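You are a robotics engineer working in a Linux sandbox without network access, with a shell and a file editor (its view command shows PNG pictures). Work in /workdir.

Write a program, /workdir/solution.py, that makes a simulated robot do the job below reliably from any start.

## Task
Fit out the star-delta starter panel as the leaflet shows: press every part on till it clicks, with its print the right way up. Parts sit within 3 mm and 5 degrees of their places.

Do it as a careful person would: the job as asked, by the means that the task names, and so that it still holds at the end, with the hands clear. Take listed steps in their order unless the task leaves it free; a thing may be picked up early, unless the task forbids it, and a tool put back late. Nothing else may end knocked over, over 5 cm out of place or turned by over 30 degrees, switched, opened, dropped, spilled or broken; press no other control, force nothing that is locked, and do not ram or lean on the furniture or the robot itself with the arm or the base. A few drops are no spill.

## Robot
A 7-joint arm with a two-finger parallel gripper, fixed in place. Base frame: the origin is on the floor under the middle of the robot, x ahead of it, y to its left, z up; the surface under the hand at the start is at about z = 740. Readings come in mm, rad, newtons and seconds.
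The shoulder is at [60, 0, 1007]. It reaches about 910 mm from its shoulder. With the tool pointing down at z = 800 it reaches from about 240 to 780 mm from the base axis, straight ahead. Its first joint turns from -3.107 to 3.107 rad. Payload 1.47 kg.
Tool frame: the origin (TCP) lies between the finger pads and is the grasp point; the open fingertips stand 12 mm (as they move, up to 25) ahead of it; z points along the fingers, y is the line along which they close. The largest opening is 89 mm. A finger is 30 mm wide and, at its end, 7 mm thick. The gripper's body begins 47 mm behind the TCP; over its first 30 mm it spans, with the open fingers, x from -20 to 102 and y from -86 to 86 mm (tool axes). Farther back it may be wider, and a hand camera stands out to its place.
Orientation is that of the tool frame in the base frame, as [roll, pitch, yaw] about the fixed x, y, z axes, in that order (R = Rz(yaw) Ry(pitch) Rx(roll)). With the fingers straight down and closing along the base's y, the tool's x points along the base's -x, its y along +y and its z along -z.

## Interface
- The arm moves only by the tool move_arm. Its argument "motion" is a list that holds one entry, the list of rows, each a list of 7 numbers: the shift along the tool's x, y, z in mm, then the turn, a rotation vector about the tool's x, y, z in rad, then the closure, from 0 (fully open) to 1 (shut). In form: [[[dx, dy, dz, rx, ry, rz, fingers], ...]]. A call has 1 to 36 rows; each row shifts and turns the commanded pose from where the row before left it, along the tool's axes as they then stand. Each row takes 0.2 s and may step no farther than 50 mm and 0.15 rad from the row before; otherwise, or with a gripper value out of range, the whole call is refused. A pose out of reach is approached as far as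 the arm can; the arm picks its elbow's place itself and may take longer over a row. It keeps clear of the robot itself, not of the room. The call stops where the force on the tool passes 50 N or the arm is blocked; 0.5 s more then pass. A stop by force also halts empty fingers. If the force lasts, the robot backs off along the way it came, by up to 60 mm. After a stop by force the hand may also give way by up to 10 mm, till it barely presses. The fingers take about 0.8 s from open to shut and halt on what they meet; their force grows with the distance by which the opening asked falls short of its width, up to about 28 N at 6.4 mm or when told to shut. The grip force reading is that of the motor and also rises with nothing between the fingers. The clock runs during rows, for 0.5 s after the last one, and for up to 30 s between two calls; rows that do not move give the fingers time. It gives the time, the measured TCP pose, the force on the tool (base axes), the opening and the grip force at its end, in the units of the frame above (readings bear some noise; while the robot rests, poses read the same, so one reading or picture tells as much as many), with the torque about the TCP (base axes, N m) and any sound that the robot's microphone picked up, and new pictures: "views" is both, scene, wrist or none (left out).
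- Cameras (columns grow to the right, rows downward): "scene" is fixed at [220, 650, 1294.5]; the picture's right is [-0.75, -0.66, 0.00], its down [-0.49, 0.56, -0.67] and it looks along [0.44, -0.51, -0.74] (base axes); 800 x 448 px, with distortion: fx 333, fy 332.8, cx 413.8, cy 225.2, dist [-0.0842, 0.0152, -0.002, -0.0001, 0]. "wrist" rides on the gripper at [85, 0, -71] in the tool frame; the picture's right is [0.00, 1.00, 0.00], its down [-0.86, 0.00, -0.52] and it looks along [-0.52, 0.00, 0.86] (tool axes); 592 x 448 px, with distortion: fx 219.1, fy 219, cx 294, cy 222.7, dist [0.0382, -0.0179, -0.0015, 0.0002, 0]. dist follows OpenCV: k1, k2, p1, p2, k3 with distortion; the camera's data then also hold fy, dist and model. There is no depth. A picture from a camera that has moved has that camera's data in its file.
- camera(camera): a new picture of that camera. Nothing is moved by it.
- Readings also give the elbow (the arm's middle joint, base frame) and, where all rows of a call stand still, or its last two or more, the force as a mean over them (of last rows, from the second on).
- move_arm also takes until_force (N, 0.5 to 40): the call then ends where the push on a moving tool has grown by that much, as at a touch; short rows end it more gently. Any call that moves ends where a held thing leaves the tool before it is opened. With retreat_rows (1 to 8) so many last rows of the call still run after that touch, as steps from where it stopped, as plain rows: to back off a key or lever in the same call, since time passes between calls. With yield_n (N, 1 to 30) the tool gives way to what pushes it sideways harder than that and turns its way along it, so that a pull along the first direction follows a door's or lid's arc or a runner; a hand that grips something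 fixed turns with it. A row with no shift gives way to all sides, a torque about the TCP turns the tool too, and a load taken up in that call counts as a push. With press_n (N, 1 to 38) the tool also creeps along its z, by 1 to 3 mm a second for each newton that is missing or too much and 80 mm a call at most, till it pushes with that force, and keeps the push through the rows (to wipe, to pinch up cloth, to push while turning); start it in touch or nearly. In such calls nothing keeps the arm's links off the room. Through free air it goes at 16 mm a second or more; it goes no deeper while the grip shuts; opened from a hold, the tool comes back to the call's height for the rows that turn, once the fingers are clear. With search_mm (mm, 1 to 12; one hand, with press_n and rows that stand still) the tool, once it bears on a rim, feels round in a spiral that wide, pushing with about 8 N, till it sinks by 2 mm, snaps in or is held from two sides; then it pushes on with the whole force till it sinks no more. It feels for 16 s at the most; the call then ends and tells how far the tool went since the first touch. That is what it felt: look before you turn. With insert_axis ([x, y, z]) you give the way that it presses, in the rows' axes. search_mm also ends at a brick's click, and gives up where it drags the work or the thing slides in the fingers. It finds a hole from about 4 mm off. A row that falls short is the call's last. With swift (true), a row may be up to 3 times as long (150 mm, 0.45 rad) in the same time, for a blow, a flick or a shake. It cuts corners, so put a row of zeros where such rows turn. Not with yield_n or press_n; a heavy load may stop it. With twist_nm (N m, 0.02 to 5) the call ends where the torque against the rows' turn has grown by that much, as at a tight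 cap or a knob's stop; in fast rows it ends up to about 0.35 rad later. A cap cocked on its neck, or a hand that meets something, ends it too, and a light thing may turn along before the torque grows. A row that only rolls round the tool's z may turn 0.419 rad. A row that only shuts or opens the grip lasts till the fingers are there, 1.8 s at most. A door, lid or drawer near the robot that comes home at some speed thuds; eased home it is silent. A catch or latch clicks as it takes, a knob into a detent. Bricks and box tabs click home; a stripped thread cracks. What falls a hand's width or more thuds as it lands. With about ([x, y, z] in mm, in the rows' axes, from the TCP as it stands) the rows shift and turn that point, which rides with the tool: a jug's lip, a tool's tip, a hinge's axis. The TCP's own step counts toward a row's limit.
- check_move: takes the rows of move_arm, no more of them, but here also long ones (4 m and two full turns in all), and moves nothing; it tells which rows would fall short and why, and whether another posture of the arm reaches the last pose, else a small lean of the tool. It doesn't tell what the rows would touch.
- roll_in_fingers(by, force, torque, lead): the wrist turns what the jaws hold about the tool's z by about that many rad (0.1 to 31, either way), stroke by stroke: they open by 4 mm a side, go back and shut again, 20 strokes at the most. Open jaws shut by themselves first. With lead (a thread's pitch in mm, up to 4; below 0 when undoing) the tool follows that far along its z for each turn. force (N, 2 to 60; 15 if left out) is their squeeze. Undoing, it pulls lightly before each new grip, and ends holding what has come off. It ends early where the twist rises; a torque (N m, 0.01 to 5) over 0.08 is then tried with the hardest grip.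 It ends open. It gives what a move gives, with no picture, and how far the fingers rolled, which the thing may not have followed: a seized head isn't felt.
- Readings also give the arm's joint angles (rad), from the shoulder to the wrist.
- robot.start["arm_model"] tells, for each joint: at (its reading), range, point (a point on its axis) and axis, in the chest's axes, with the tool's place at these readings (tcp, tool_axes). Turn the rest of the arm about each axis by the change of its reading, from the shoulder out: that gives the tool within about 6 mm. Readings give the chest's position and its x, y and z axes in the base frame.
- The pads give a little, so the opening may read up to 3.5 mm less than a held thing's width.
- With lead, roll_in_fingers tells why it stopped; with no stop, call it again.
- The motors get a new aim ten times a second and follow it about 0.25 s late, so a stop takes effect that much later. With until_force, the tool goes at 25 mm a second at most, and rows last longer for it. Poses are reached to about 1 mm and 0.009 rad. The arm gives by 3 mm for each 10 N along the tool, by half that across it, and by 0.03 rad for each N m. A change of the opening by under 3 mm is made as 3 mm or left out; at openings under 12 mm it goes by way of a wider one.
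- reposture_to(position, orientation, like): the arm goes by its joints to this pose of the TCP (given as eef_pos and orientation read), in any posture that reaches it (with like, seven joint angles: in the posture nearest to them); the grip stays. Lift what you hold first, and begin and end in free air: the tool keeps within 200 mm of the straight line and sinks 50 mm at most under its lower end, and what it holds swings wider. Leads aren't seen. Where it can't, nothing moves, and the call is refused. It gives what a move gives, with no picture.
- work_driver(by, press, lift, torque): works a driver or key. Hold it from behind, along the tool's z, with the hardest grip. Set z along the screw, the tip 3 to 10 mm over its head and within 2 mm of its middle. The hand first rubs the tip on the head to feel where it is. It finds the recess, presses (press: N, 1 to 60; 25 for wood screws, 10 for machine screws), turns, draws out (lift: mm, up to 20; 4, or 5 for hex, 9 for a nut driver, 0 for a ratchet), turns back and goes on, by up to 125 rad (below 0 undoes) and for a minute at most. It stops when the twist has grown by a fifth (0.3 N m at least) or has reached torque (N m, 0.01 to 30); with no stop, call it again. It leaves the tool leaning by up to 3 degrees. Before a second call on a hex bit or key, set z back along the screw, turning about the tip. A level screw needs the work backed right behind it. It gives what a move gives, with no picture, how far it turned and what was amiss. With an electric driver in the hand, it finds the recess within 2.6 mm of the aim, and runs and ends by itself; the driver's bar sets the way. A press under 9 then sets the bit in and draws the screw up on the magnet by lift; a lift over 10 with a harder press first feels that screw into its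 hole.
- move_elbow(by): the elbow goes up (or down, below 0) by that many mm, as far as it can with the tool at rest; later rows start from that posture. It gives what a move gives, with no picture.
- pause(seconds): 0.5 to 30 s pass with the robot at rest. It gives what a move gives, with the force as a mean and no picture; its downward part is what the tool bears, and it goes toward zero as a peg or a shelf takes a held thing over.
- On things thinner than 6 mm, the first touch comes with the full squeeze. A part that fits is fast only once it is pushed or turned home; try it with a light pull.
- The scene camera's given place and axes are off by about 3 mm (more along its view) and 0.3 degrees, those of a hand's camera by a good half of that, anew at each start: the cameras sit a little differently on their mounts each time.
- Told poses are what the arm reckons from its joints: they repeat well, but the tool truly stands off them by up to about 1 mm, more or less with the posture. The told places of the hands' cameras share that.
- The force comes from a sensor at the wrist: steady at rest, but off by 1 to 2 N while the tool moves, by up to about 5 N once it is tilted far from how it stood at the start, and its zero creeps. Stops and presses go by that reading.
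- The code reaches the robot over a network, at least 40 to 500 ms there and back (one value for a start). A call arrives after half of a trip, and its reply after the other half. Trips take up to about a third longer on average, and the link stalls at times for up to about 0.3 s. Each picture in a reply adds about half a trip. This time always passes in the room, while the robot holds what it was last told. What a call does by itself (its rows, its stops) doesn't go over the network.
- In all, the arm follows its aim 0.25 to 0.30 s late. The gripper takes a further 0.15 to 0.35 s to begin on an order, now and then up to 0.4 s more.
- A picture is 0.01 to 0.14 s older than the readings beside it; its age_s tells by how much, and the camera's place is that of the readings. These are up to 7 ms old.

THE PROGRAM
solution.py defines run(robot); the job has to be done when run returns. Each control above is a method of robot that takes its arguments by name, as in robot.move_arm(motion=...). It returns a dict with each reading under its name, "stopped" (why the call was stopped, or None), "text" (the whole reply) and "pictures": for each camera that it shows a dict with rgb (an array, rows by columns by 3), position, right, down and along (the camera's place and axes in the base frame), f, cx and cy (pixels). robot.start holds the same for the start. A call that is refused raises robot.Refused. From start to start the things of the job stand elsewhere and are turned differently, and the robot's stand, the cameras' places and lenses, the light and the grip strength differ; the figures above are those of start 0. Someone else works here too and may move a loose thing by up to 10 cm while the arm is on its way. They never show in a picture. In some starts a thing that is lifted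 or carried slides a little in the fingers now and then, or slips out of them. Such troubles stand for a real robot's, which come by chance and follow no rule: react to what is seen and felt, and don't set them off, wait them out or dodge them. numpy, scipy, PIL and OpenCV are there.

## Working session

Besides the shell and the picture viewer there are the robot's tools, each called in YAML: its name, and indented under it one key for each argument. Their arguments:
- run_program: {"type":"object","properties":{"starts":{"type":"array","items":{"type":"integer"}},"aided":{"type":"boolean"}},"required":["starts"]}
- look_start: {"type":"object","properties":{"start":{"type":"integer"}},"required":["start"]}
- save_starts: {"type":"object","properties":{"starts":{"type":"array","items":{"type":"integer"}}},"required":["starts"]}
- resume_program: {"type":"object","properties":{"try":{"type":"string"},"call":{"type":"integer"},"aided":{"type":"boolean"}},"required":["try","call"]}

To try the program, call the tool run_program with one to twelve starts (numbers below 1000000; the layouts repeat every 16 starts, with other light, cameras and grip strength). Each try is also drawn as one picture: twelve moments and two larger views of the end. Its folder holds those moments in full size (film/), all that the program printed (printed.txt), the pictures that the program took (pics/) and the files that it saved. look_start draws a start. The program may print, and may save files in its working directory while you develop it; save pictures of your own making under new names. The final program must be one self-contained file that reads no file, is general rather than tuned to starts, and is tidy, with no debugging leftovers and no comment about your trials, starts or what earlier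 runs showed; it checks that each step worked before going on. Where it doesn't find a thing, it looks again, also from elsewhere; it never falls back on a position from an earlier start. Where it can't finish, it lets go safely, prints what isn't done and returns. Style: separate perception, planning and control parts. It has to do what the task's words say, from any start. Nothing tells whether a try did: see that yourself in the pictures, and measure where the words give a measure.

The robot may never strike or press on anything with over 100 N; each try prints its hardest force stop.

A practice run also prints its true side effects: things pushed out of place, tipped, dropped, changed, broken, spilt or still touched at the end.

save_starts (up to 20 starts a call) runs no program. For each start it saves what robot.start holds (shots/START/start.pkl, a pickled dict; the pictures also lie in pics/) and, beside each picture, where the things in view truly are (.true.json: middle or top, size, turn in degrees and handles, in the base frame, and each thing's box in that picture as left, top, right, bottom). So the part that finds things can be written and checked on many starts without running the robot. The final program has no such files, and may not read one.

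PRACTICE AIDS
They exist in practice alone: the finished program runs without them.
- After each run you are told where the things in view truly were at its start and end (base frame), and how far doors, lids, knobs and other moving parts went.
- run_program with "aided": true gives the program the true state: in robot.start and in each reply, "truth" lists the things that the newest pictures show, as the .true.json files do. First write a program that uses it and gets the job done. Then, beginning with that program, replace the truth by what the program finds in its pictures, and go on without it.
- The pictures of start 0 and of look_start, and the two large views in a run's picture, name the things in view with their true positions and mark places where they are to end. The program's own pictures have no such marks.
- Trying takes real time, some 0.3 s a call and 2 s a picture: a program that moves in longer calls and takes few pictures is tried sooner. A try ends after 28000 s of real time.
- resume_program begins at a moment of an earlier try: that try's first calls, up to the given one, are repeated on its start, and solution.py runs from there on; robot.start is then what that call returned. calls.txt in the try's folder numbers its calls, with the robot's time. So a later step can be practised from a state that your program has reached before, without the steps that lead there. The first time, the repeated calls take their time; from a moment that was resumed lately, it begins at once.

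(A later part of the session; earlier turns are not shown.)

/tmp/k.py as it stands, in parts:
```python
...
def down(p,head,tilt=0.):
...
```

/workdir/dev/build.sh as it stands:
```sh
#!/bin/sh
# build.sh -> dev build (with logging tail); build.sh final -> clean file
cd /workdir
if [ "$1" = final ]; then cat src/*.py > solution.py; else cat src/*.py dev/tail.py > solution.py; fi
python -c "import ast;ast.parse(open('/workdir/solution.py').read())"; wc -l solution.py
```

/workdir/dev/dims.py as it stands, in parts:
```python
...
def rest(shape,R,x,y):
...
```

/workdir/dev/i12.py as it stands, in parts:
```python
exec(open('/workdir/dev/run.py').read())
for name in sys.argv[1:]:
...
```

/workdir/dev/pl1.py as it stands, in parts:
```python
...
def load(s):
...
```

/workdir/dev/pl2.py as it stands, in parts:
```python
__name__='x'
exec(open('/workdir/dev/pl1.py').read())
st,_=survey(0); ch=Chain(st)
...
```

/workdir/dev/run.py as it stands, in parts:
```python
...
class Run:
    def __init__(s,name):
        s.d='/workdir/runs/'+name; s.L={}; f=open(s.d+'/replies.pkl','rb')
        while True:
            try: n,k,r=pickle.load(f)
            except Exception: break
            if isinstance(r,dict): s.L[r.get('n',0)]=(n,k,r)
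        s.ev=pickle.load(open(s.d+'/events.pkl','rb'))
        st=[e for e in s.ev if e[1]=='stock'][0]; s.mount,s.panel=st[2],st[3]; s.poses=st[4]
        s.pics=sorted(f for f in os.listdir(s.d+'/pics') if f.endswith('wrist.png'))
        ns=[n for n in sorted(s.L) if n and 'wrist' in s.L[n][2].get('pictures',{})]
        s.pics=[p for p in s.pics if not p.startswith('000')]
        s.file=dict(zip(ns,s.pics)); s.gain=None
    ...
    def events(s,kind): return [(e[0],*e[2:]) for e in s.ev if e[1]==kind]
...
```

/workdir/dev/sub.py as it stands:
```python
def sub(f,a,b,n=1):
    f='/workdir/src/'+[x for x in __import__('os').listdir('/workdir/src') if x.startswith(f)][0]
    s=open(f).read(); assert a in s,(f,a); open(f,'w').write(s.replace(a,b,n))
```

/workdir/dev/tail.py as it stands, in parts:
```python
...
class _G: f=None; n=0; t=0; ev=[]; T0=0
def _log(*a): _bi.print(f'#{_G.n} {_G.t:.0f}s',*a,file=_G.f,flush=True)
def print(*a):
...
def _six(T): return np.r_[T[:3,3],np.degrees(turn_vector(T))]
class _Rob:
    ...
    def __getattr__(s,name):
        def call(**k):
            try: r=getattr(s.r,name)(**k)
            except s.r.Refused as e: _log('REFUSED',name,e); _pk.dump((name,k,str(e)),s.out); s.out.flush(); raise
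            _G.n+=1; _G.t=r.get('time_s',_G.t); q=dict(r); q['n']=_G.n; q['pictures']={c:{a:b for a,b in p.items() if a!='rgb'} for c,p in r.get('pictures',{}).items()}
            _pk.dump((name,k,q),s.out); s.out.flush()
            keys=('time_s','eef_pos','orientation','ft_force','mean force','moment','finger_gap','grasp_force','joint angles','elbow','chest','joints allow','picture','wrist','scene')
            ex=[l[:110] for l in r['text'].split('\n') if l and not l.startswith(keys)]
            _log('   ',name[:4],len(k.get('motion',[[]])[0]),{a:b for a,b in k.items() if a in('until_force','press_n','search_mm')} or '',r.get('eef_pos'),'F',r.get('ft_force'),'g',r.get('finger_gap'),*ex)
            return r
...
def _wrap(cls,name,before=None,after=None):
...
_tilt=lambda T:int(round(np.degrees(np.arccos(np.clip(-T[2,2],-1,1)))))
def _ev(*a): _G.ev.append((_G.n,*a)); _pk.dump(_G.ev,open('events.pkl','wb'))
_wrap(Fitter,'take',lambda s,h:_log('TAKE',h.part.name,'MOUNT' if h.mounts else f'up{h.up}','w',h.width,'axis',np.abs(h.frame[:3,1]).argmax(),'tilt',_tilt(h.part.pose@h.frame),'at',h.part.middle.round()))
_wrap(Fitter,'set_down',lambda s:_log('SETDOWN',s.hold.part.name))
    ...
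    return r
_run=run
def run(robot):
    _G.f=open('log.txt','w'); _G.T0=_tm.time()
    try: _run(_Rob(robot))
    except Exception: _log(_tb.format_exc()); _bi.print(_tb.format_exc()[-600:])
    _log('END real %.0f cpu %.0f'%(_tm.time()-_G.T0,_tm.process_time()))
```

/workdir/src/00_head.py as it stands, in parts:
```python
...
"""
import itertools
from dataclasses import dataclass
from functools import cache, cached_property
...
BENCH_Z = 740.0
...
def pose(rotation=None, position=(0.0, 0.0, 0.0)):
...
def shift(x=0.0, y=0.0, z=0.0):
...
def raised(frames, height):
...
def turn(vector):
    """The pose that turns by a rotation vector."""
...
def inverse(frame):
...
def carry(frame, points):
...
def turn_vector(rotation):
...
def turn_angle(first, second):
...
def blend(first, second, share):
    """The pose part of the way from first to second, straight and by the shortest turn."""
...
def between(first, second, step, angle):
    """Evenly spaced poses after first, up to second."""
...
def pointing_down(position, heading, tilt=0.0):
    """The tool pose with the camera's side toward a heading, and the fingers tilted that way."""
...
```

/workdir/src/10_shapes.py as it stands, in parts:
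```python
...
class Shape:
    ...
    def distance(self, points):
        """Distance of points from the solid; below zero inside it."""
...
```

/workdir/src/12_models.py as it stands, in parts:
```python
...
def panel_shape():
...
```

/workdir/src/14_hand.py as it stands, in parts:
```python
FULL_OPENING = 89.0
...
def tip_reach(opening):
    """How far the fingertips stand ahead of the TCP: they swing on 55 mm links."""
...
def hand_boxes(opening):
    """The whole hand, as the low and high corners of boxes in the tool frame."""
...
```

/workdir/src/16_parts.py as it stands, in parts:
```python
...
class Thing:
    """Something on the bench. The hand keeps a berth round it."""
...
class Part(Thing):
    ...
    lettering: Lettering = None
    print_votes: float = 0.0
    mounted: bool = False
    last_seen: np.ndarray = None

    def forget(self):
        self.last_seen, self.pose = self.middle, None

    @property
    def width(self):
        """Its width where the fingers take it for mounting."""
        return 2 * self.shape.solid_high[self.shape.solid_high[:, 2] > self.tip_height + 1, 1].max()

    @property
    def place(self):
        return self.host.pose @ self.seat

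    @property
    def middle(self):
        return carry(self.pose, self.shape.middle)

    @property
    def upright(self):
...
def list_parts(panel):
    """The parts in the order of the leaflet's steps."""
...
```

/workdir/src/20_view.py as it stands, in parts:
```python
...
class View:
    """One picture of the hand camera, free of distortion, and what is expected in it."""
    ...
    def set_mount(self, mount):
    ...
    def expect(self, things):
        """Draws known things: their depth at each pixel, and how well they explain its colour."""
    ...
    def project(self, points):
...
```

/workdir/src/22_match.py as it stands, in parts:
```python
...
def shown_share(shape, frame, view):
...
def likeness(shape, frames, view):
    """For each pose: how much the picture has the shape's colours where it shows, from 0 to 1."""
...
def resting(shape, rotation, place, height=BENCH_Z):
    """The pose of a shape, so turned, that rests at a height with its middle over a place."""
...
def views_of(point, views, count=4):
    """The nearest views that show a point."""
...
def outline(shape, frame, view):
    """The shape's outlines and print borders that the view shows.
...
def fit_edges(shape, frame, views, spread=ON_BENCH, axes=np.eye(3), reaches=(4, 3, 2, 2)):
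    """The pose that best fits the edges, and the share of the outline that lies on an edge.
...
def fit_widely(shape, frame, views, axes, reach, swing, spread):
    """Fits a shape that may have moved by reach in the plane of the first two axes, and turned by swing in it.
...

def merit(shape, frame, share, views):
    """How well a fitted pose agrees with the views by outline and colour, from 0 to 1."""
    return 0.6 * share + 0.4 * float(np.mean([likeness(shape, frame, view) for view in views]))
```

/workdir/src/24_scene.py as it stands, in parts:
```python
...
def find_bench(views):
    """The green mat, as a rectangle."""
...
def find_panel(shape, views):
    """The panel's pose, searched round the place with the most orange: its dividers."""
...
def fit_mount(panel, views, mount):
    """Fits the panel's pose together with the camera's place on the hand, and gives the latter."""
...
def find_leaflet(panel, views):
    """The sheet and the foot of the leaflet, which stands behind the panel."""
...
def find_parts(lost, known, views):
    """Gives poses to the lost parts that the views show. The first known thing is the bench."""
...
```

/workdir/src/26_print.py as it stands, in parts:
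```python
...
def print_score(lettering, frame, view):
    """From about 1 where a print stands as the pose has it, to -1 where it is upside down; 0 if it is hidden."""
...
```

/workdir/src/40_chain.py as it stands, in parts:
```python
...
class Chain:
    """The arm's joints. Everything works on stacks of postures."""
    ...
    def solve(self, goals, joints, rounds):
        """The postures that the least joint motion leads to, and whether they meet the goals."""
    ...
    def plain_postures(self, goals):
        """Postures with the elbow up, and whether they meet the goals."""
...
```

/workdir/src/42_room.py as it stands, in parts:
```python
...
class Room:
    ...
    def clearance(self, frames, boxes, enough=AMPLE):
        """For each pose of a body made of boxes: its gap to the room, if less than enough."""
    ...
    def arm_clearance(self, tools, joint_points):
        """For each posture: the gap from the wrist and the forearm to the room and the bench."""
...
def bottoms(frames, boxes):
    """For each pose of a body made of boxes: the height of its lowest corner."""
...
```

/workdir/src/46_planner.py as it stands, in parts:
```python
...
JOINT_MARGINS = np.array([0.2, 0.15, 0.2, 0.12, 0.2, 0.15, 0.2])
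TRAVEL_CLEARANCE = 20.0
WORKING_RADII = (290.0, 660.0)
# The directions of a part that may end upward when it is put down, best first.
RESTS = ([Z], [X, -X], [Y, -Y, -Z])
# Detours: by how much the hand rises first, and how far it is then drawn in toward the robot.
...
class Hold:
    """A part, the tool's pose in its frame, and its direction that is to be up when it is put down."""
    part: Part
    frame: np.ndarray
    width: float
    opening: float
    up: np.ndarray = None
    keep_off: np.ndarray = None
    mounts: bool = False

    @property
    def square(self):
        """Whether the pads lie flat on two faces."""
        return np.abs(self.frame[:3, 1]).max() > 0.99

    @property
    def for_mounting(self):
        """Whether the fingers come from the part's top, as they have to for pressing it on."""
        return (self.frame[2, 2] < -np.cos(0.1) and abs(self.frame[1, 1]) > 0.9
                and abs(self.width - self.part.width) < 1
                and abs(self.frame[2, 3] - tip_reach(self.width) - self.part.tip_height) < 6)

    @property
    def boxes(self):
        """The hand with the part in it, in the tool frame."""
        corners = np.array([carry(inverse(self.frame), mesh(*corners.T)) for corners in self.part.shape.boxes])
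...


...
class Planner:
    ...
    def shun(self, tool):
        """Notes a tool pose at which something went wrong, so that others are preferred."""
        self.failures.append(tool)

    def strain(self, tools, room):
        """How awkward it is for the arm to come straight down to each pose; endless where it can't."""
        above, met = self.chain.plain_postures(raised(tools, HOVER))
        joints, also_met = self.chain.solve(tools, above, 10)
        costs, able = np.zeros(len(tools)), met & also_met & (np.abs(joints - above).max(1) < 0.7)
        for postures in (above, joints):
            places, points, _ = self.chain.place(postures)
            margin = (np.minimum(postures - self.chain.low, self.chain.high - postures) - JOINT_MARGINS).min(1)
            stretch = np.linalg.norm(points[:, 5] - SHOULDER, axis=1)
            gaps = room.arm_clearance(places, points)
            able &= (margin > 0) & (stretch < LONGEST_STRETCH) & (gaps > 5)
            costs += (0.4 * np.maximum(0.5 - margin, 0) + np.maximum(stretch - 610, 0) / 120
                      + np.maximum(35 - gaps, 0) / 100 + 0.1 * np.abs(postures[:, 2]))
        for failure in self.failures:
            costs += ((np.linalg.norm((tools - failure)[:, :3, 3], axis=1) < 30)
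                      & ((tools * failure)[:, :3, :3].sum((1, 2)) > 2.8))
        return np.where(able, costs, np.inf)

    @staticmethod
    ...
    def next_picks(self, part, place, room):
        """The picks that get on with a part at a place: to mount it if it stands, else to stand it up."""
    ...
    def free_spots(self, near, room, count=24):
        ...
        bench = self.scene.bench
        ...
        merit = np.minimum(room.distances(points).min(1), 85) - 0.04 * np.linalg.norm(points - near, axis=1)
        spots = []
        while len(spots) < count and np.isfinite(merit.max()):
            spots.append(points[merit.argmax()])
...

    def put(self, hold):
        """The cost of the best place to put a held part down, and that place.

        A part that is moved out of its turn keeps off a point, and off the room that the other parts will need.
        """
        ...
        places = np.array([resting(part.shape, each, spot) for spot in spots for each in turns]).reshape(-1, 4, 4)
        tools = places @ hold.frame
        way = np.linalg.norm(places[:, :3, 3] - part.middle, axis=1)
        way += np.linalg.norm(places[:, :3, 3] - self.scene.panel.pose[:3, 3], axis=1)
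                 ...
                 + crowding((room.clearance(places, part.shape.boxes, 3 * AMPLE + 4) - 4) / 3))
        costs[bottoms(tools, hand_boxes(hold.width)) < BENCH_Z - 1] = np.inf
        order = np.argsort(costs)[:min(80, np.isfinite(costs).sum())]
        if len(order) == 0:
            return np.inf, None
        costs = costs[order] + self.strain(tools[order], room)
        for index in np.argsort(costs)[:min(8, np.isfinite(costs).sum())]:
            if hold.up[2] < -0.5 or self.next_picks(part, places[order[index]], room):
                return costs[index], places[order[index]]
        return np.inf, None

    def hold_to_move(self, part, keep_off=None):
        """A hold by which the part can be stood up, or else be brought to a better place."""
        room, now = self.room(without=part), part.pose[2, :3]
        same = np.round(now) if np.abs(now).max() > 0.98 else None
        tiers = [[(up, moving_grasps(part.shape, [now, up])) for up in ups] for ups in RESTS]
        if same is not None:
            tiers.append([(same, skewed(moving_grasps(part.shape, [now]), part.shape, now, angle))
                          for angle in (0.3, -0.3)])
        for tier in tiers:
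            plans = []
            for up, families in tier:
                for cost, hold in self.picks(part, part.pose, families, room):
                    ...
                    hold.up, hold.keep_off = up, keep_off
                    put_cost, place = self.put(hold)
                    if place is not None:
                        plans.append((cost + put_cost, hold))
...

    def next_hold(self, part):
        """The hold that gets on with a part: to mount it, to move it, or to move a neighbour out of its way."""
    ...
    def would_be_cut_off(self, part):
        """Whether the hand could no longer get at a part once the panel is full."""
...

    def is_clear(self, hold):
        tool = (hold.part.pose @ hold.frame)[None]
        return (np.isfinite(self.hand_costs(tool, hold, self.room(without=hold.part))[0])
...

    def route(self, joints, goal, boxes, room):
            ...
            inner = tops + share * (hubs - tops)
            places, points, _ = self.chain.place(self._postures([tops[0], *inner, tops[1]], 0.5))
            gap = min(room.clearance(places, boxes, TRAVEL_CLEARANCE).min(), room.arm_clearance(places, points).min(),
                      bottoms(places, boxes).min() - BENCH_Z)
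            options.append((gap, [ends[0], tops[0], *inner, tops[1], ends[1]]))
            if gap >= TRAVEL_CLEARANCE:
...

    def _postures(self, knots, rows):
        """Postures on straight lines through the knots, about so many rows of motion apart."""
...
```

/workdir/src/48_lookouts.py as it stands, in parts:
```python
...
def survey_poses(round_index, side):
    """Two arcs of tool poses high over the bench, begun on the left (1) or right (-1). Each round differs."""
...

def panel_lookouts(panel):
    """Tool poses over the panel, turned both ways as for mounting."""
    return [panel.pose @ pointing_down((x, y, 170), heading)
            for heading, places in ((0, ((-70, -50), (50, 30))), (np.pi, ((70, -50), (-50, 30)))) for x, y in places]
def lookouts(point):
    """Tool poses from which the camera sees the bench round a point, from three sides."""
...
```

```bash
cd /workdir && cat > src/28_state.py <<'EOF'


# ======================================================================
# Perception: what is known of the bench
# ======================================================================

# How far a pose may be off, as shifts and turns: for a part that may lean on something, for
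# the panel as the hand camera sees it, and for a part between the pads, in the pads' axes.
LEANING = np.array([3.0, 3.0, 2.0, 0.06, 0.06, 0.1])
AS_SEEN = np.array([2.0, 2.0, 1.0, 0.003, 0.003, 0.006])
BETWEEN_PADS = np.array([4.0, 4.0, 0.5, 0.003, 0.005, 0.1])
PAD_AXES = np.column_stack([X, Z, -Y])
HALF_TURN = turn(Z * np.pi)
FAIR_FIT, GOOD_FIT = 0.45, 0.66
CLEAR_PRINT = 0.25
REVIEW_RANGE = 190.0


class Scene:
    def __init__(self):
        self.mount, self.gain = np.eye(4), np.ones(3)
        self.bench, self.leaflet = None, []
        self.panel = Thing("panel", panel_shape(), berth=1.0)
        self.parts = list_parts(self.panel)

    @property
    def loose(self):
        return [part for part in self.parts if part.pose is not None and not part.mounted]

    @property
    def lost(self):
        return [part for part in self.parts if part.pose is None]

    def obstacles(self, without=None):
        return [thing for thing in (self.panel, *self.leaflet, *self.parts)
                if thing.pose is not None and thing is not without]

    def background(self, without=None):
        return [self.bench, *self.obstacles(without)]

    def view(self, picture, tool, opening):
        view = View(picture, tool, opening, self.mount, self.gain)
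        self.gain = view.gain
        return view

    def find_fixtures(self, views):
        """Finds the bench, the panel and the leaflet. Tells whether they were seen."""
        self.bench = find_bench(views)
        if self.bench is None:
            return False
        for view in views:
            view.expect([self.bench])
        self.panel.pose = find_panel(self.panel.shape, views)
        if self.panel.pose is None:
            return False
        self.calibrate(views, views)
        if fit_edges(self.panel.shape, self.panel.pose, views)[1] < 0.65:
            self.panel.pose = None
            return False
        self.leaflet = find_leaflet(self.panel, views)
        return True

    def calibrate(self, panel_views, views):
        self.mount = fit_mount(self.panel, panel_views, self.mount)
        for view in views:
            view.set_mount(self.mount)
            view.expect([self.bench, self.panel])

    def find_lost(self, views):
        while self.lost and find_parts(self.lost, self.background(), views):
            pass

    def refit(self, view, part):
        """Fits a loose part anew. Tells whether the picture bears it out, or at least does not gainsay it."""
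        view.expect(self.background(without=part))
        if shown_share(part.shape, part.pose, view) < 0.4:
            return True
        frame, quality = fit_widely(part.shape, part.pose, [view], np.eye(3), 14, 0.3, ON_BENCH)
        if self.panel.shape.distance(carry(inverse(self.panel.pose) @ frame, part.shape.face_point)).min() < 1:
            frame, share = fit_edges(part.shape, frame, [view], LEANING, reaches=(3, 2, 2))
            quality = merit(part.shape, frame, share, [view])
        stayed = displacement(part.shape, part.pose, frame) < 4
        if quality < (FAIR_FIT if stayed else GOOD_FIT):
            return False
        part.pose = frame
        return True

    def review(self, view, target):
        """Fits a part and its neighbours anew, and forgets those that are no longer there."""
        point = target.middle
        for part in sorted(self.loose, key=lambda part: np.linalg.norm(part.middle - point)):
            if np.linalg.norm(part.middle - point) < REVIEW_RANGE and not self.refit(view, part):
                if part is target or likeness(part.shape, part.pose, view) < 0.3:
                    part.forget()

    def read_print(self, view, part):
        """Adds what a picture tells of a part's print. Turns its pose round, and tells so, if it was mistaken."""
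        if part.lettering is None:
            return False
        view.expect(self.obstacles(without=part))
        part.print_votes += print_score(part.lettering, part.pose, view)
        if part.print_votes >= 0:
            return False
        part.pose, part.print_votes = part.pose @ HALF_TURN, -part.print_votes
        return True

    def grip_as_seen(self, view, part, grip):
        """The tool's pose in the frame of the part that it holds, as a picture has it."""
        view.expect([other for other in self.parts if other.mounted])
        frame, axes = view.tool @ inverse(grip), view.tool[:3, :3] @ PAD_AXES
        if shown_share(part.shape, frame, view) < 0.4:
            return grip
        near, share = fit_edges(part.shape, frame, [view], BETWEEN_PADS, axes, (3, 2, 2))
        far, quality = fit_widely(part.shape, frame, [view], axes, 14, 0.45, BETWEEN_PADS)
        return inverse(far if quality > merit(part.shape, near, share, [view]) + 0.12 else near) @ view.tool

    def slide(self, view, part, former):
        """The grip as seen, if a part has slid in the fingers since it was seen with a former one.

        One picture tells the distance along the line of sight poorly, so the change is judged in pixels.
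        """
        grip = self.grip_as_seen(view, part, former)
        points = outline(part.shape, view.tool @ inverse(former), view)[0]
        moved = carry(view.tool @ inverse(grip) @ former @ inverse(view.tool), points)
        change = np.linalg.norm(view.project(moved) - view.project(points), axis=1)
        return grip if len(points) and change.mean() > 1.5 else None

    def place_as_seen(self, view, part):
        """A part's place in this picture, so that errors of the arm and the camera drop out."""
        view.expect([other for other in self.parts if other.pose is not None])
        frame, _ = fit_edges(self.panel.shape, self.panel.pose, [view], AS_SEEN, reaches=(3, 2, 2))
        return frame @ inverse(self.panel.pose) @ part.place

    def faults(self, views):
        """What the pictures of the panel show to be wrong with mounted parts."""
        found = {}
        for part in self.parts:
            if not part.mounted:
                continue
            for view in views:
                view.expect(self.background(without=part))
            showing = [view for view in views if shown_share(part.shape, part.pose, view) > 0.2]
            if showing and max(likeness(part.shape, part.pose, view) for view in showing) < 0.3:
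                found[part] = "is not in its place"
            elif part.lettering and sum(print_score(part.lettering, part.pose, view) for view in views) < -CLEAR_PRINT:
                found[part] = "is upside down"
        return found
EOF
cat > src/60_arm.py <<'EOF'


# ======================================================================
# Control: the arm
# ======================================================================

ROWS_PER_CALL = 36
GIVE_PER_NEWTON = 0.42


class Mishap(Exception):
    """A step did not go as planned."""


class Arm:
    """The robot, commanded by tool poses in the base frame. aim is the pose that it was last told."""

    def __init__(self, robot):
        self.robot = robot
        self.opening = FULL_OPENING
        self.clicks = 0
        self._read(robot.start)
        self.aim = self.tool

    def _read(self, reply):
        self.reply = reply
        self.tool = pose(Rotation.from_euler("xyz", reply["orientation"]).as_matrix(), reply["eef_pos"])
        self.joints = np.array(reply["joint angles"], float)
        self.gap = float(reply["finger_gap"])
        sounds = [line for line in reply.get("text", "").splitlines() if line.startswith("heard")]
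        self.clicks += any(word in line for line in sounds for word in ("snap", "click"))

    def _row(self, start, end):
        step = inverse(start) @ end
        return [*map(float, step[:3, 3]), *map(float, turn_vector(step)), 1 - self.opening / FULL_OPENING]

    def move(self, goals, step=48.0, rest=0, picture=False, **options):
        """Goes straight from pose to pose, then rests for some rows. Tells whether it got to the last pose."""
        poses = [self.aim]
        for goal in goals:
            poses += between(poses[-1], goal, step, 0.145)
        poses += poses[-1:] * rest
        rows = [self._row(*pair) for pair in itertools.pairwise(poses)]
        for first in range(0, len(rows), ROWS_PER_CALL):
            last = min(first + ROWS_PER_CALL, len(rows))
            if picture and last == len(rows):
                options["views"] = "wrist"
            try:
                self._read(self.robot.move_arm(motion=[rows[first:last]], **options))
            except self.robot.Refused as refusal:
                raise Mishap(f"a move was refused: {refusal}") from refusal
            if self.reply["stopped"] or "out of reach" in self.reply["text"]:
                self.aim = self.tool
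                return False
            aim = poses[last]
            astray = np.linalg.norm((aim - self.tool)[:3, 3]) > 1.5 or turn_angle(aim, self.tool) > 0.012
            self.aim = blend(aim, self.tool, 1.0 if astray else 0.4)
        return True

    def press(self, force, **options):
        """Pushes along the fingers with a force."""
        if self.move([], rest=6, press_n=force, **options):
            self.aim = self.tool @ shift(z=GIVE_PER_NEWTON * force)

    def ease_off(self):
        self.move([self.tool], step=6)

    def set_opening(self, opening, picture=False):
        self.opening = float(opening)
        self.move([], rest=1, picture=picture)

    def swing(self, goal, joints):
        """Goes by the joints to a pose and posture. Tells whether it got there."""
        orientation = Rotation.from_matrix(goal[:3, :3]).as_euler("xyz")
        try:
            self._read(self.robot.reposture_to(position=goal[:3, 3].tolist(), orientation=orientation.tolist(),
                                               like=joints.tolist()))
        except self.robot.Refused:
            return False
        self.aim = self.tool
        return not self.reply["stopped"]

    def picture(self):
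        """The hand camera's picture with the arm at rest."""
        if "wrist" not in self.reply.get("pictures", {}) or self.reply.get("stopped"):
            self.move([], rest=1, picture=True)
        return self.reply["pictures"]["wrist"]
EOF
cat > src/70_fitter.py <<'EOF'


# ======================================================================
# Control: the job
# ======================================================================

MOVES_PER_PART = 20
LOW_HOVER = 18.0
NEARLY_HOME = 3.2
PRESS_FORCES = (14, 21, 28, 34, 38)


class Fitter:
    def __init__(self, robot):
        self.arm = Arm(robot)
        self.scene = Scene()
        self.planner = Planner(Chain(robot.start), self.scene)
        self.hold = None

    # ---- looking

    def look(self):
        picture = self.arm.picture()
        return self.scene.view(picture, self.arm.tool, self.arm.gap)

    def look_from(self, tools):
        views = []
        for tool in tools:
            with contextlib.suppress(Mishap):
                self.travel(tool)
                views.append(self.look())
        return views

    def survey(self, round_index):
        return self.look_from(survey_poses(round_index, 1 if self.arm.tool[1, 3] > 0 else -1))

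    def take_stock(self):
        """Finds the panel and the parts. Tells whether the panel was found."""
        for round_index in range(3):
            views = self.survey(round_index)
            if self.scene.find_fixtures(views):
                close = self.look_from(panel_lookouts(self.scene.panel, 170))
                self.scene.calibrate(views_of(self.scene.panel.pose[:3, 3], views) + close, views + close)
                self.scene.find_lost(views + close)
                if self.scene.lost:
                    self.scene.find_lost(self.survey(round_index + 1) + views + close)
                return True
        return False

    def search(self, wanted):
        """Looks for lost parts where they were last seen, and for the wanted one all over the bench."""
        self.arm.opening = FULL_OPENING if self.scene.lost else self.arm.opening
        for part in self.scene.lost:
            if part.pose is None and part.last_seen is not None:
                self.scene.find_lost(self.look_from(lookouts(part.last_seen)))
                part.last_seen = None
        for round_index in (1, 2, 0):
            if wanted.pose is None:
                self.scene.find_lost(self.survey(round_index))

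    def start_afresh(self, round_index):
        """Finds all loose parts anew."""
        self.arm.opening = FULL_OPENING
        views = self.survey(round_index)
        for part in self.scene.loose:
            part.forget()
        self.scene.find_lost(views)

    # ---- moving

    def go(self, goals, **options):
        """A move of the arm, after which a held part has to be still there."""
        arrived = self.arm.move(goals, **options)
        self.check_hold()
        return arrived

    def travel(self, goal):
        """Brings the tool to a pose through free air, and takes a picture there."""
        arm, hold = self.arm, self.hold
        boxes = hold.boxes if hold else np.concatenate([hand_boxes(arm.opening), hand_boxes(round(arm.gap))])
        room = self.planner.room(without=hold and hold.part)
        route = self.planner.route(arm.joints, goal, boxes, room)
        if route is None:
            raise Mishap("there is no free way")
        poses, joints = route
        arrived = self.go(poses, rest=2, picture=True)
        if arm.reply["stopped"]:
            self.rise(30)
            raise Mishap("the arm was stopped")
        if not arrived or np.abs(arm.joints - joints).max() > 0.5:
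            lift, joints = self.planner.swing(arm.joints, goal, boxes, room)
            if joints is not None:
                self.rise(lift)
                if arm.swing(raised(goal, lift), joints) or arrived:
                    self.check_hold()
                    arrived = self.go([goal], rest=2, picture=True)
        if not arrived:
            raise Mishap("a pose is out of reach")

    def rise(self, height):
        if height > 0:
            self.go([raised(self.arm.aim, height)], step=30)

    def height_over(self, tool):
        return self.arm.tool[2, 3] - tool[2, 3]

    def lower(self, goal, force, step=5.0, picture=False):
        """Goes gently to a pose, till the tool meets a force. Gives the height by which it stayed above the pose."""
        self.go([goal], step=step, rest=1, picture=picture, until_force=force)
        return self.height_over(goal)

    def check_hold(self):
        """Notes when the held part has left the fingers, or when they have come to hold it elsewhere."""
        arm, hold = self.arm, self.hold
        if hold is None or abs(arm.gap - hold.width) < 3:
            return
        arm.move([], rest=4)
        if arm.gap > 5:
            hold.width, hold.mounts = round(arm.gap), False
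            hold.opening = min(hold.width + 2 * FINGER_PLAY, FULL_OPENING)
            return
        self.hold = None
        hold.part.pose = arm.tool @ inverse(hold.frame)
        hold.part.forget()
        self.rise(BENCH_Z + 170 - arm.tool[2, 3])
        raise Mishap(f"the {hold.part.name} slipped out")

    def let_go(self):
        hold, self.hold = self.hold, None
        self.arm.set_opening(hold.opening)

    # ---- taking a part

    def pick(self, part):
        """Takes the part, or one that is in its way."""
        hold = self.planner.next_hold(part)
        if hold is None:
            part.forget()
            raise Mishap(f"there is no way to take the {part.name}")
        if self.hover(hold):
            self.grip(hold)

    def hover(self, hold):
        """Looks at a part from above the planned hold. Tells whether that plan still stands."""
        part, scene = hold.part, self.scene
        planned, lost = part.pose @ hold.frame, len(scene.lost)
        self.arm.opening = hold.opening
        with self.planner.shunning(planned):
            self.travel(raised(planned, HOVER))
        view = self.look()
        scene.review(view, part)
        if len(scene.lost) > lost:
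            raise Mishap("a part is no longer where it was")
        if hold.mounts and part.lettering:
            if scene.read_print(view, part):
                return False
            if part.print_votes < CLEAR_PRINT and not self.planner.is_shunned(planned[None]).any():
                self.planner.shun(planned)
                return False
        return displacement(part.shape, part.pose, planned @ inverse(hold.frame)) < 12 \
            and self.planner.is_clear(hold, part.pose)

    def grip(self, hold):
        """Comes down on a part, shuts the fingers, checks how it sits in them, and lifts it."""
        arm, part = self.arm, hold.part
        tool = part.pose @ hold.frame
        arm.move([raised(tool, HOVER - 10)])
        if self.lower(tool, 8) < 2.5:
            arm.set_opening(0, picture=True)
            if abs(arm.gap - hold.width) < (3 if hold.square else 0.3 * hold.width):
                view = self.look()
                self.scene.refit(view, part)
                hold.settle(arm.tool, arm.gap)
                hold.seen = self.scene.grip_as_seen(view, part, hold.frame)
                self.hold = hold
                self.rise(HOVER)
                return
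            arm.set_opening(hold.opening)
        self.planner.shun(tool)
        self.rise(HOVER - self.height_over(tool))
        raise Mishap(f"the fingers missed the {part.name}")

    def inspect_hold(self):
        """Takes a picture, and follows any slide of the part in the fingers."""
        view, hold = self.look(), self.hold
        seen = self.scene.slide(view, hold.part, hold.seen)
        if seen is not None:
            hold.frame, hold.seen = hold.frame @ inverse(hold.seen) @ seen, seen
        hold.part.pose = view.tool @ inverse(hold.frame)
        return view

    # ---- putting it down

    def set_down(self, insist=False):
        """Puts the held part on a free spot of the bench."""
        hold = self.hold
        self.inspect_hold()
        place = self.planner.place_for(hold)
        if place is None:
            raise Mishap(f"there is no room for the {hold.part.name}")
        planned = place @ hold.frame
        with self.planner.shunning(planned):
            self.travel(raised(planned, HOVER))
            self.inspect_hold()
            tool = place @ hold.frame
            if turn_angle(tool, planned) > 0.08 or not self.planner.is_clear(hold, place):
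                if not insist and not np.allclose(tool, planned):
                    return
            self.go([raised(tool, HOVER - 10)])
            if self.lower(raised(tool, 10), 5) > 3 and not insist:
                self.rise(HOVER - self.height_over(tool))
                raise Mishap(f"something is under the {hold.part.name}")
        self.lower(raised(tool, -12), 2.5, 1.5)
        hold.part.pose = resting(hold.part.shape, place[:3, :3], carry(place, hold.part.shape.middle))
        self.let_go()
        self.rise(HOVER)

    def free_hand(self):
        """Lets go of a held part: on a free spot, or else gently on what is below it."""
        for insist in (False, False, True):
            with contextlib.suppress(Mishap):
                if self.hold:
                    self.set_down(insist)
        with contextlib.suppress(Mishap):
            if self.hold:
                self.lower(raised(self.arm.aim, BENCH_Z - self.arm.aim[2, 3]), 4)
                self.hold.part.forget()
                self.let_go()
                self.rise(HOVER)

    # ---- mounting it

    def line_up(self):
        """Looks at the held part and its seat together. Gives the tool's pose at the seat, if the hold will do."""
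        view, hold = self.inspect_hold(), self.hold
        if self.scene.read_print(view, hold.part):
            hold.frame, hold.seen, hold.mounts = HALF_TURN @ hold.frame, HALF_TURN @ hold.seen, False
        if hold.mounts and hold.for_mounting and self.planner.is_clear(hold, hold.part.place):
            return self.scene.place_as_seen(view, hold.part) @ hold.frame
        return None

    def insert(self):
        """Brings the held part to its seat and presses it on. If that fails, it is to be taken anew."""
        hold, part = self.hold, self.hold.part
        hold.mounts = False
        with self.planner.shunning(part.place @ hold.frame):
            self.travel(raised(part.place @ hold.frame, HOVER))
        hold.mounts = abs(self.arm.gap - part.width) < 3
        tool = self.line_up()
        if tool is not None:
            self.go([raised(tool, HOVER - 3)])
        for jam_force in (21, 28, 28):
            if tool is None:
                break
            self.lower(raised(tool, LOW_HOVER), 6, picture=True)
            tool = self.line_up()
            if tool is None:
                break
            self.go([raised(tool, max(LOW_HOVER - 4, self.height_over(tool) - 4))], step=8, rest=1)
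            self.lower(raised(tool, -6), 4, 2.5)
            clicked = self.press_home(tool, jam_force)
            if clicked or part.plugged and self.height_over(tool) < NEARLY_HOME:
                self.let_go()
                part.pose = part.place
                part.mounted = clicked or self.press_top(part, tool)
                self.rise(HOVER + 15)
                if not part.mounted:
                    raise Mishap(f"the {part.name} did not click")
                part.berth = 0.3
                return
            self.go([raised(self.arm.aim, LOW_HOVER)], step=6)
        hold.mounts = False
        self.rise(HOVER - self.height_over(part.place @ hold.frame))

    def press_home(self, tool, jam_force):
        """Presses ever harder, giving way to the sides, and tells whether it clicked.

        tool is the pose that ends at the seat. Well above it the part is jammed, and gets jam_force at most.
        """
        arm, clicks = self.arm, self.arm.clicks
        arm.press(8, yield_n=1)
        if self.hold and arm.clicks == clicks and self.height_over(tool) > NEARLY_HOME:
            arm.press(10, search_mm=4)
        for force in PRESS_FORCES:
            height = self.height_over(tool)
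            if arm.clicks > clicks or height > NEARLY_HOME and force > jam_force:
                break
            if self.hold and self.hold.part.plugged and height < -2:
                break
            arm.press(force, yield_n=2)
        arm.ease_off()
        if arm.clicks > clicks:
            return True
        self.check_hold()
        return False

    def press_top(self, part, grip):
        """Presses a plug-in part that stands in its socket with the fingertips, on the rim of its top."""
        gap = part.width - 18
        tool = part.place @ pointing_down((0, 0, part.rim_height + tip_reach(gap)),
                                          np.pi * (grip[:3, 0] @ part.place[:3, 0] < 0))
        self.rise(12 - self.height_over(tool))
        self.arm.opening = gap
        self.go([raised(tool, 12)], rest=5)
        self.lower(raised(tool, -3), 4, 2.5)
        return self.press_home(tool, 28)

    # ---- the steps

    def step(self, part):
        """Does one thing toward mounting a part."""
        if self.hold is None:
            self.pick(part)
        if self.hold and self.hold.mounts:
            self.insert()
        elif self.hold:
            self.set_down()

    def mount(self, part):
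        """Works on a part till it is mounted, or can't be found, or has had its share of tries."""
        mishaps = 0
        for _ in range(MOVES_PER_PART):
            if self.hold is None:
                self.search(part)
            if part.mounted or part.pose is None:
                break
            try:
                self.step(part)
            except Mishap as mishap:
                print(f"Trying again: {mishap}.")
                mishaps += 1
                if mishaps % 4 == 0:
                    self.free_hand()
                    self.start_afresh(mishaps // 4)
        self.free_hand()

    def fetch_cornered_parts(self):
        """Moves the parts that the hand could not get at once the panel is full."""
        for part in self.scene.parts:
            for _ in range(3):
                if part.pose is None or not self.planner.would_be_cut_off(part):
                    break
                hold = self.planner.hold_to_move(part, part.middle)
                with contextlib.suppress(Mishap):
                    if hold and self.hover(hold):
                        self.grip(hold)
                self.free_hand()
                self.search(part)

    def fit_out(self):
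        """Does the job, and gives what is left undone."""
        if not self.take_stock():
            return ["the panel was not found"]
        self.fetch_cornered_parts()
        for part in self.scene.parts:
            if not part.plugged or part.host.mounted:
                self.mount(part)
        self.arm.opening = FULL_OPENING
        faults = self.scene.faults(self.look_from(panel_lookouts(self.scene.panel, 230)))
        return [f"the {part.name} {faults.get(part, 'is not mounted')}"
                for part in self.scene.parts if part in faults or not part.mounted]


def run(robot):
    undone = Fitter(robot).fit_out()
    print(f"Not done: {'; '.join(undone)}." if undone else "All parts are mounted.")
EOF
python - <<'EOF'
exec(open('/workdir/dev/sub.py').read())
sub('00_','import itertools\n','import contextlib\nimport itertools\n')
sub('16_','''        self.last_seen, self.pose = self.middle, None

''','''        self.last_seen, self.pose, self.print_votes = self.middle, None, 0.0

    @property
    def plugged(self):
        return isinstance(self.host, Part)

''')
sub('16_','''    @property
    def place(self):''','''    @property
    def rim_height(self):
        """The height up to which it has that width."""
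        return self.shape.solid_high[2 * self.shape.solid_high[:, 1] == self.width, 2].max()

    @property
    def place(self):''')
sub('22_','''def merit(shape''','''def displacement(shape, first, second):
    """How far the shape's corners move at most from one pose to another."""
    return float(np.linalg.norm(carry(first, shape.corners) - carry(second, shape.corners), axis=1).max())


def merit(shape''')
sub('48_','''def panel_lookouts(panel):''','''def panel_lookouts(panel, height):''')
sub('48_','(x, y, 170)','(x, y, height)')
sub('46_','''    """A part, the tool's pose in its frame, and its direction that is to be up when it is put down."""
    part: Part
    frame: np.ndarray
    width: float
    opening: float
    up: np.ndarray = None
    keep_off: np.ndarray = None
    mounts: bool = False
''','''    """A part and the tool's pose in its frame.

    up is the part's direction that is to be up when it is put down, away from
    the point keep_off. seen is the tool's pose as the camera last measured it.
    """
    part: Part
    frame: np.ndarray
    width: float
    opening: float
    up: np.ndarray = None
    keep_off: np.ndarray = None
    mounts: bool = False
    seen: np.ndarray = None

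    def settle(self, tool, gap):
        """Takes on the tool's pose once the fingers have shut. Flat pads square and centre the part."""
        error = inverse(self.part.pose @ self.frame) @ tool
        if self.square:
            error = shift(error[0, 3], 0, error[2, 3]) @ turn(Y * turn_vector(error))
        else:
            self.width = round(gap)
        self.frame = self.frame @ error
''')
sub('46_','''        self.failures.append(tool)

''','''        self.failures.append(tool)

    @contextlib.contextmanager
    def shunning(self, tool):
        """Shuns a tool pose if a mishap comes about on the way to it."""
        try:
            yield
        except Mishap:
            self.shun(tool)
            raise

    def is_shunned(self, tools):
        """For each pose: how often something went wrong there."""
        counts = np.zeros(len(tools))
        for failure in self.failures:
            counts += ((np.linalg.norm((tools - failure)[:, :3, 3], axis=1) < 30)
                       & ((tools * failure)[:, :3, :3].sum((1, 2)) > 2.8))
        return counts

''')
sub('46_','''        for failure in self.failures:
            costs += ((np.linalg.norm((tools - failure)[:, :3, 3], axis=1) < 30)
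                      & ((tools * failure)[:, :3, :3].sum((1, 2)) > 2.8))
        return np.where(able, costs, np.inf)''','''        return np.where(able, costs + self.is_shunned(tools), np.inf)''')
sub('46_','''        spots = []
        while len(spots)''','''        for failure in self.failures:
            merit -= 40 * (np.linalg.norm(points[:, :2] - failure[:2, 3], axis=1) < 70)
        spots = []
        while len(spots)''')
sub('46_','''        """The cost of the best place to put a held part down, and that place.
''','''        """The cost of the best place to put a held part down, and that place; endless if it is a dead end.
''')
sub('46_','''        tools = places @ hold.frame
        way =''','''        drop = max(0.0, BENCH_Z + 1 - bottoms(places[:1] @ hold.frame, hand_boxes(hold.width)).min(initial=np.inf))
        places = raised(places, drop)
        tools = places @ hold.frame
        way =''')
sub('46_','''        costs[bottoms(tools, hand_boxes(hold.width)) < BENCH_Z - 1] = np.inf
        order = np.argsort(costs)[:min(80, np.isfinite(costs).sum())]
        if len(order) == 0:
            return np.inf, None
        costs = costs[order] + self.strain(tools[order], room)
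        for index in np.argsort(costs)[:min(8, np.isfinite(costs).sum())]:
            if hold.up[2] < -0.5 or self.next_picks(part, places[order[index]], room):
                return costs[index], places[order[index]]
        return np.inf, None
''','''        order = np.argsort(costs)[:min(80, np.isfinite(costs).sum())]
        if len(order) == 0 or drop > LONGEST_DROP:
            return np.inf, None
        costs, places = costs[order] + self.strain(tools[order], room), places[order]
        order = np.argsort(costs)[:min(8, np.isfinite(costs).sum())]
        for index in order:
            if hold.up[2] < -0.5 or self.next_picks(part, raised(places[index], -drop), room):
                return costs[index], places[index]
        return np.inf, places[order[0]] if len(order) else None

    def place_for(self, hold):
        """Where to put a part that is in the hand: the planned way up, or else as it has come to sit."""
        toward_wrist = -hold.frame[:3, 2]
        sides = sorted(itertools.chain(*RESTS), key=lambda side: -side @ toward_wrist)
        for hold.up in (hold.up, *sides[:2], toward_wrist):
            _, place = self.put(hold)
            if place is not None:
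                return place
        return None
''')
sub('46_','''                    put_cost, place = self.put(hold)
                    if place is not None:''','''                    put_cost, _ = self.put(hold)
                    if np.isfinite(put_cost):''')
sub('46_','''    def is_clear(self, hold):
        tool = (hold.part.pose @ hold.frame)[None]''','''    def is_clear(self, hold, place):
        """Whether there is room for the hand while it holds the part at a place."""
        tool = (place @ hold.frame)[None]''')
sub('46_','''            places, points, _ = self.chain.place(self._postures([tops[0], *inner, tops[1]], 0.5))
            gap = min(room.clearance(places, boxes, TRAVEL_CLEARANCE).min(), room.arm_clearance(places, points).min(),
                      bottoms(places, boxes).min() - BENCH_Z)
''','''            gap = self._least_gap([tops[0], *inner, tops[1]], boxes, room)
''')
sub('46_','''    def _postures(self, knots, rows):''','''    def swing(self, joints, goal, boxes, room):
        """For going to a goal by the joints: how far to rise first, and the posture that far above the goal."""
        tool = self.chain.place(joints[None])[0]
        for lift in (0, 50, 100, 160):
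            start, able = self.chain.solve(raised(tool, lift), joints[None], 12)
            end, met = self.chain.plain_postures(raised(goal[None], lift))
            if able[0] and met[0] and self._least_gap(np.linspace(start[0], end[0], 4), boxes, room) > 8:
                return lift, end[0]
        return 0, None

    def _least_gap(self, knots, boxes, room):
        """The least gap on the way through some postures, also to loose parts that stand where none is known."""
        places, points, _ = self.chain.place(np.concatenate([self._postures(knots, 0.5), knots]))
        return min(room.clearance(places, boxes, TRAVEL_CLEARANCE).min(), room.arm_clearance(places, points).min(),
                   bottoms(places, boxes).min() - BENCH_Z - STRAY_HEIGHT)

    def _postures(self, knots, rows):''')
sub('46_','''TRAVEL_CLEARANCE = 20.0
''','''TRAVEL_CLEARANCE = 20.0
STRAY_HEIGHT = 60.0
LONGEST_DROP = 10.0
''')
EOF
grep -n "views=" src/*.py | head
```

```text
(no output)
```

```bash
cd /workdir && python - <<'EOF'
s=open('dev/tail.py').read()
a=s.index("_wrap(Fitter,'take',"); b=s.index("_run=run")
new='''_wrap(Fitter,'hover',lambda s,h:_log('TAKE',h.part.name,'MOUNT' if h.mounts else f'up{h.up}','w',h.width,'axis',np.abs(h.frame[:3,1]).argmax(),'tilt',_tilt(h.part.pose@h.frame),'at',h.part.middle.round()),lambda s,b,r,h:r or _log('REPLAN'))
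_wrap(Fitter,'set_down',lambda s,*a:_log('SETDOWN',s.hold.part.name,*a))
_wrap(Fitter,'insert',lambda s:_log('INSERT',s.hold.part.name))
_wrap(Fitter,'press_top',lambda s,*a:_log('PRESSTOP'))
_wrap(Fitter,'start_afresh',lambda s,*a:_log('AFRESH'))
class _P: rows=[]; tool=None
def _pb(s,tool,*a): _P.rows=['touch %.1f'%s.height_over(tool)]; _P.tool=tool
_wrap(Arm,'press',None,lambda s,b,r,f,**k:_P.rows.append('%s%d:%.1f'%('S' if 'search_mm' in k else '',f,s.tool[2,3]-_P.tool[2,3])))
_wrap(Fitter,'press_home',_pb,lambda s,b,r,tool,*a,**k:(_log('PRESSED',s.hold.part.name if s.hold else 'top',r,*_P.rows,'off',(inverse(s.scene.panel.pose)[:3,:3]@(s.arm.tool-tool)[:3,3]).round(1),np.degrees(inverse(s.scene.panel.pose)[:3,:3]@turn_vector(s.arm.tool@inverse(tool))).round(1)),_ev('pressed',r,tool,s.arm.tool)))
_wrap(Fitter,'take_stock',None,lambda s,b,r:(_log('STOCK mount',_six(s.scene.mount),'panel',_six(s.scene.panel.pose),'lost',[p.name for p in s.scene.lost]),_ev('stock',s.scene.mount,s.scene.panel.pose,[p.pose for p in s.scene.parts],[s.scene.bench.shape.size,s.scene.bench.pose,s.scene.leaflet[0].pose])))
_wrap(Scene,'find_lost',lambda s,v:list(s.lost),lambda s,b,r,v:(len(b)<9 and _log('FIND',[(p.name,None if p.pose is None else (p.middle.round().tolist(),p.pose[2,:3].round(1).tolist())) for p in b]),_ev('find',[(p.pose,p.mounted) for p in s.parts],[p in b for p in s.parts],len(v))))
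class _F: last=None; rows=[]
_fw=fit_widely
def fit_widely(*a):
    r=_fw(*a); _F.last=r; return r
def _rfb(s,view,part): _F.last=None; return part.pose
def _rf(s,T,r,view,p):
    _ev('refit',s.parts.index(p),T,_F.last,r)
    if _F.last is None: _F.rows.append((p,p.name+' hidden',0)); return
    d=displacement(p.shape,T,_F.last[0]); _F.rows.append((p,'%s q%.2f d%.1f%s'%(p.name,_F.last[1],d,'' if r else ' BAD'),not r or d>5))
_wrap(Scene,'refit',_rfb,_rf)
def _rv(s,b,r,view,target):
    _log('REVIEW',*[t+(' GONE' if p.pose is None else '')+';' for p,t,odd in _F.rows if odd or p is target]); _F.rows=[]; _ev('review',[(p.pose,p.mounted) for p in s.parts])
_wrap(Scene,'review',lambda s,v,p:_F.rows.clear(),_rv)
_wrap(Hold,'settle',lambda s,*a:s.frame,lambda s,b,r,*a:(_log('GRIP',_F.rows[-1][1],'err',_six(inverse(b)@s.frame)[[0,2,4]].round(1)),_ev('grip',s.part.name,s.frame)))
def _gs(s,b,r,view,part,grip):
    _F.seen='hidden' if _F.last is None else 'q%.2f %s'%(_F.last[1],_six(inverse(r)@grip)[[0,2,4]].round(1)); _ev('seen',s.parts.index(part),grip,r)
_wrap(Scene,'grip_as_seen',lambda *a:setattr(_F,'last',None),_gs)
_wrap(Scene,'slide',None,lambda s,b,r,view,part,former:_log('SLID' if r is not None else 'INHAND',part.name,_F.seen))
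_wrap(Scene,'place_as_seen',None,lambda s,b,r,view,part:(_log('HOST',_six(inverse(part.place)@r)),_ev('host',s.parts.index(part),r)))
_wrap(Scene,'read_print',lambda s,v,p:(p.print_votes,p.pose),lambda s,b,r,v,p:p.lettering and (_log('INK',p.name,'%.2f'%((-1 if r else 1)*p.print_votes-b[0]),'FLIP' if r else ''),_ev('ink',s.parts.index(p),b[1])))
_wrap(Planner,'swing',None,lambda s,b,r,joints,*a:_log('SWING',r[0],None if r[1] is None else r[1]-joints))
'''
s=s[:a]+new+s[b:]
s=s.replace("keys=('time_s',","keys=('stops so far','time_s',")
s=s.replace("def _ev(*a): _G.ev.append((_G.n,*a)); _pk.dump(_G.ev,open('events.pkl','wb'))","def _ev(*a): _pk.dump((_G.n,*a),_G.evf); _G.evf.flush()")
s=s.replace("_G.f=open('log.txt','w');","_G.f=open('log.txt','w'); _G.evf=open('events.pkl','wb');")
s=s.replace("('until_force','press_n','search_mm')","('until_force','press_n','search_mm')")
open('dev/tail.py','w').write(s)
r=open('dev/run.py').read()
r=r.replace("s.ev=pickle.load(open(s.d+'/events.pkl','rb'))","""s.ev=[]; f=open(s.d+'/events.pkl','rb')
        while True:
            try: e=pickle.load(f)
            except Exception: break
            s.ev+=e if isinstance(e,list) else [e]""")
open('dev/run.py','w').write(r)
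p=open('dev/pl1.py').read()
print('put' in p)
EOF
sh dev/build.sh && python -m pyflakes solution.py 2>/dev/null | head; timeout 550 python dev/pl1.py 0 5 7 15
```

```text
True
2274 solution.py
0 7 s 32 moves 1178 rows [aux y40 30>60] B:[y58 0>0][y58 30>60] eR:[z36 30>30][y36 40>50]
5 5 s 32 moves 1178 rows  eL:[y36 20>20][y36 60>30] eR:[y52 0>0][y36 40>50]
7 14 s 35 moves 1332 rows  R:[y58 0>0][y58 30>60] eR:[y52 0>0][y36 40>50] D16:[z69 40>40][y80 40>50] main:[y75 20>20][y75 40>50]
15 10 s 34 moves 1148 rows  Y:[y58 10>10][y58 50>40] G:[y58 20>20][y40 50>40] B:[z48 40>40][y58 40>50] ovl:[y70 0>0][y70 40>50]
```

```bash
cd /workdir
free -m
```

```text
               total        used        free      shared  buff/cache   available
Mem:            3984         348        3569          13         287        3636
Swap:              0           0           0
```

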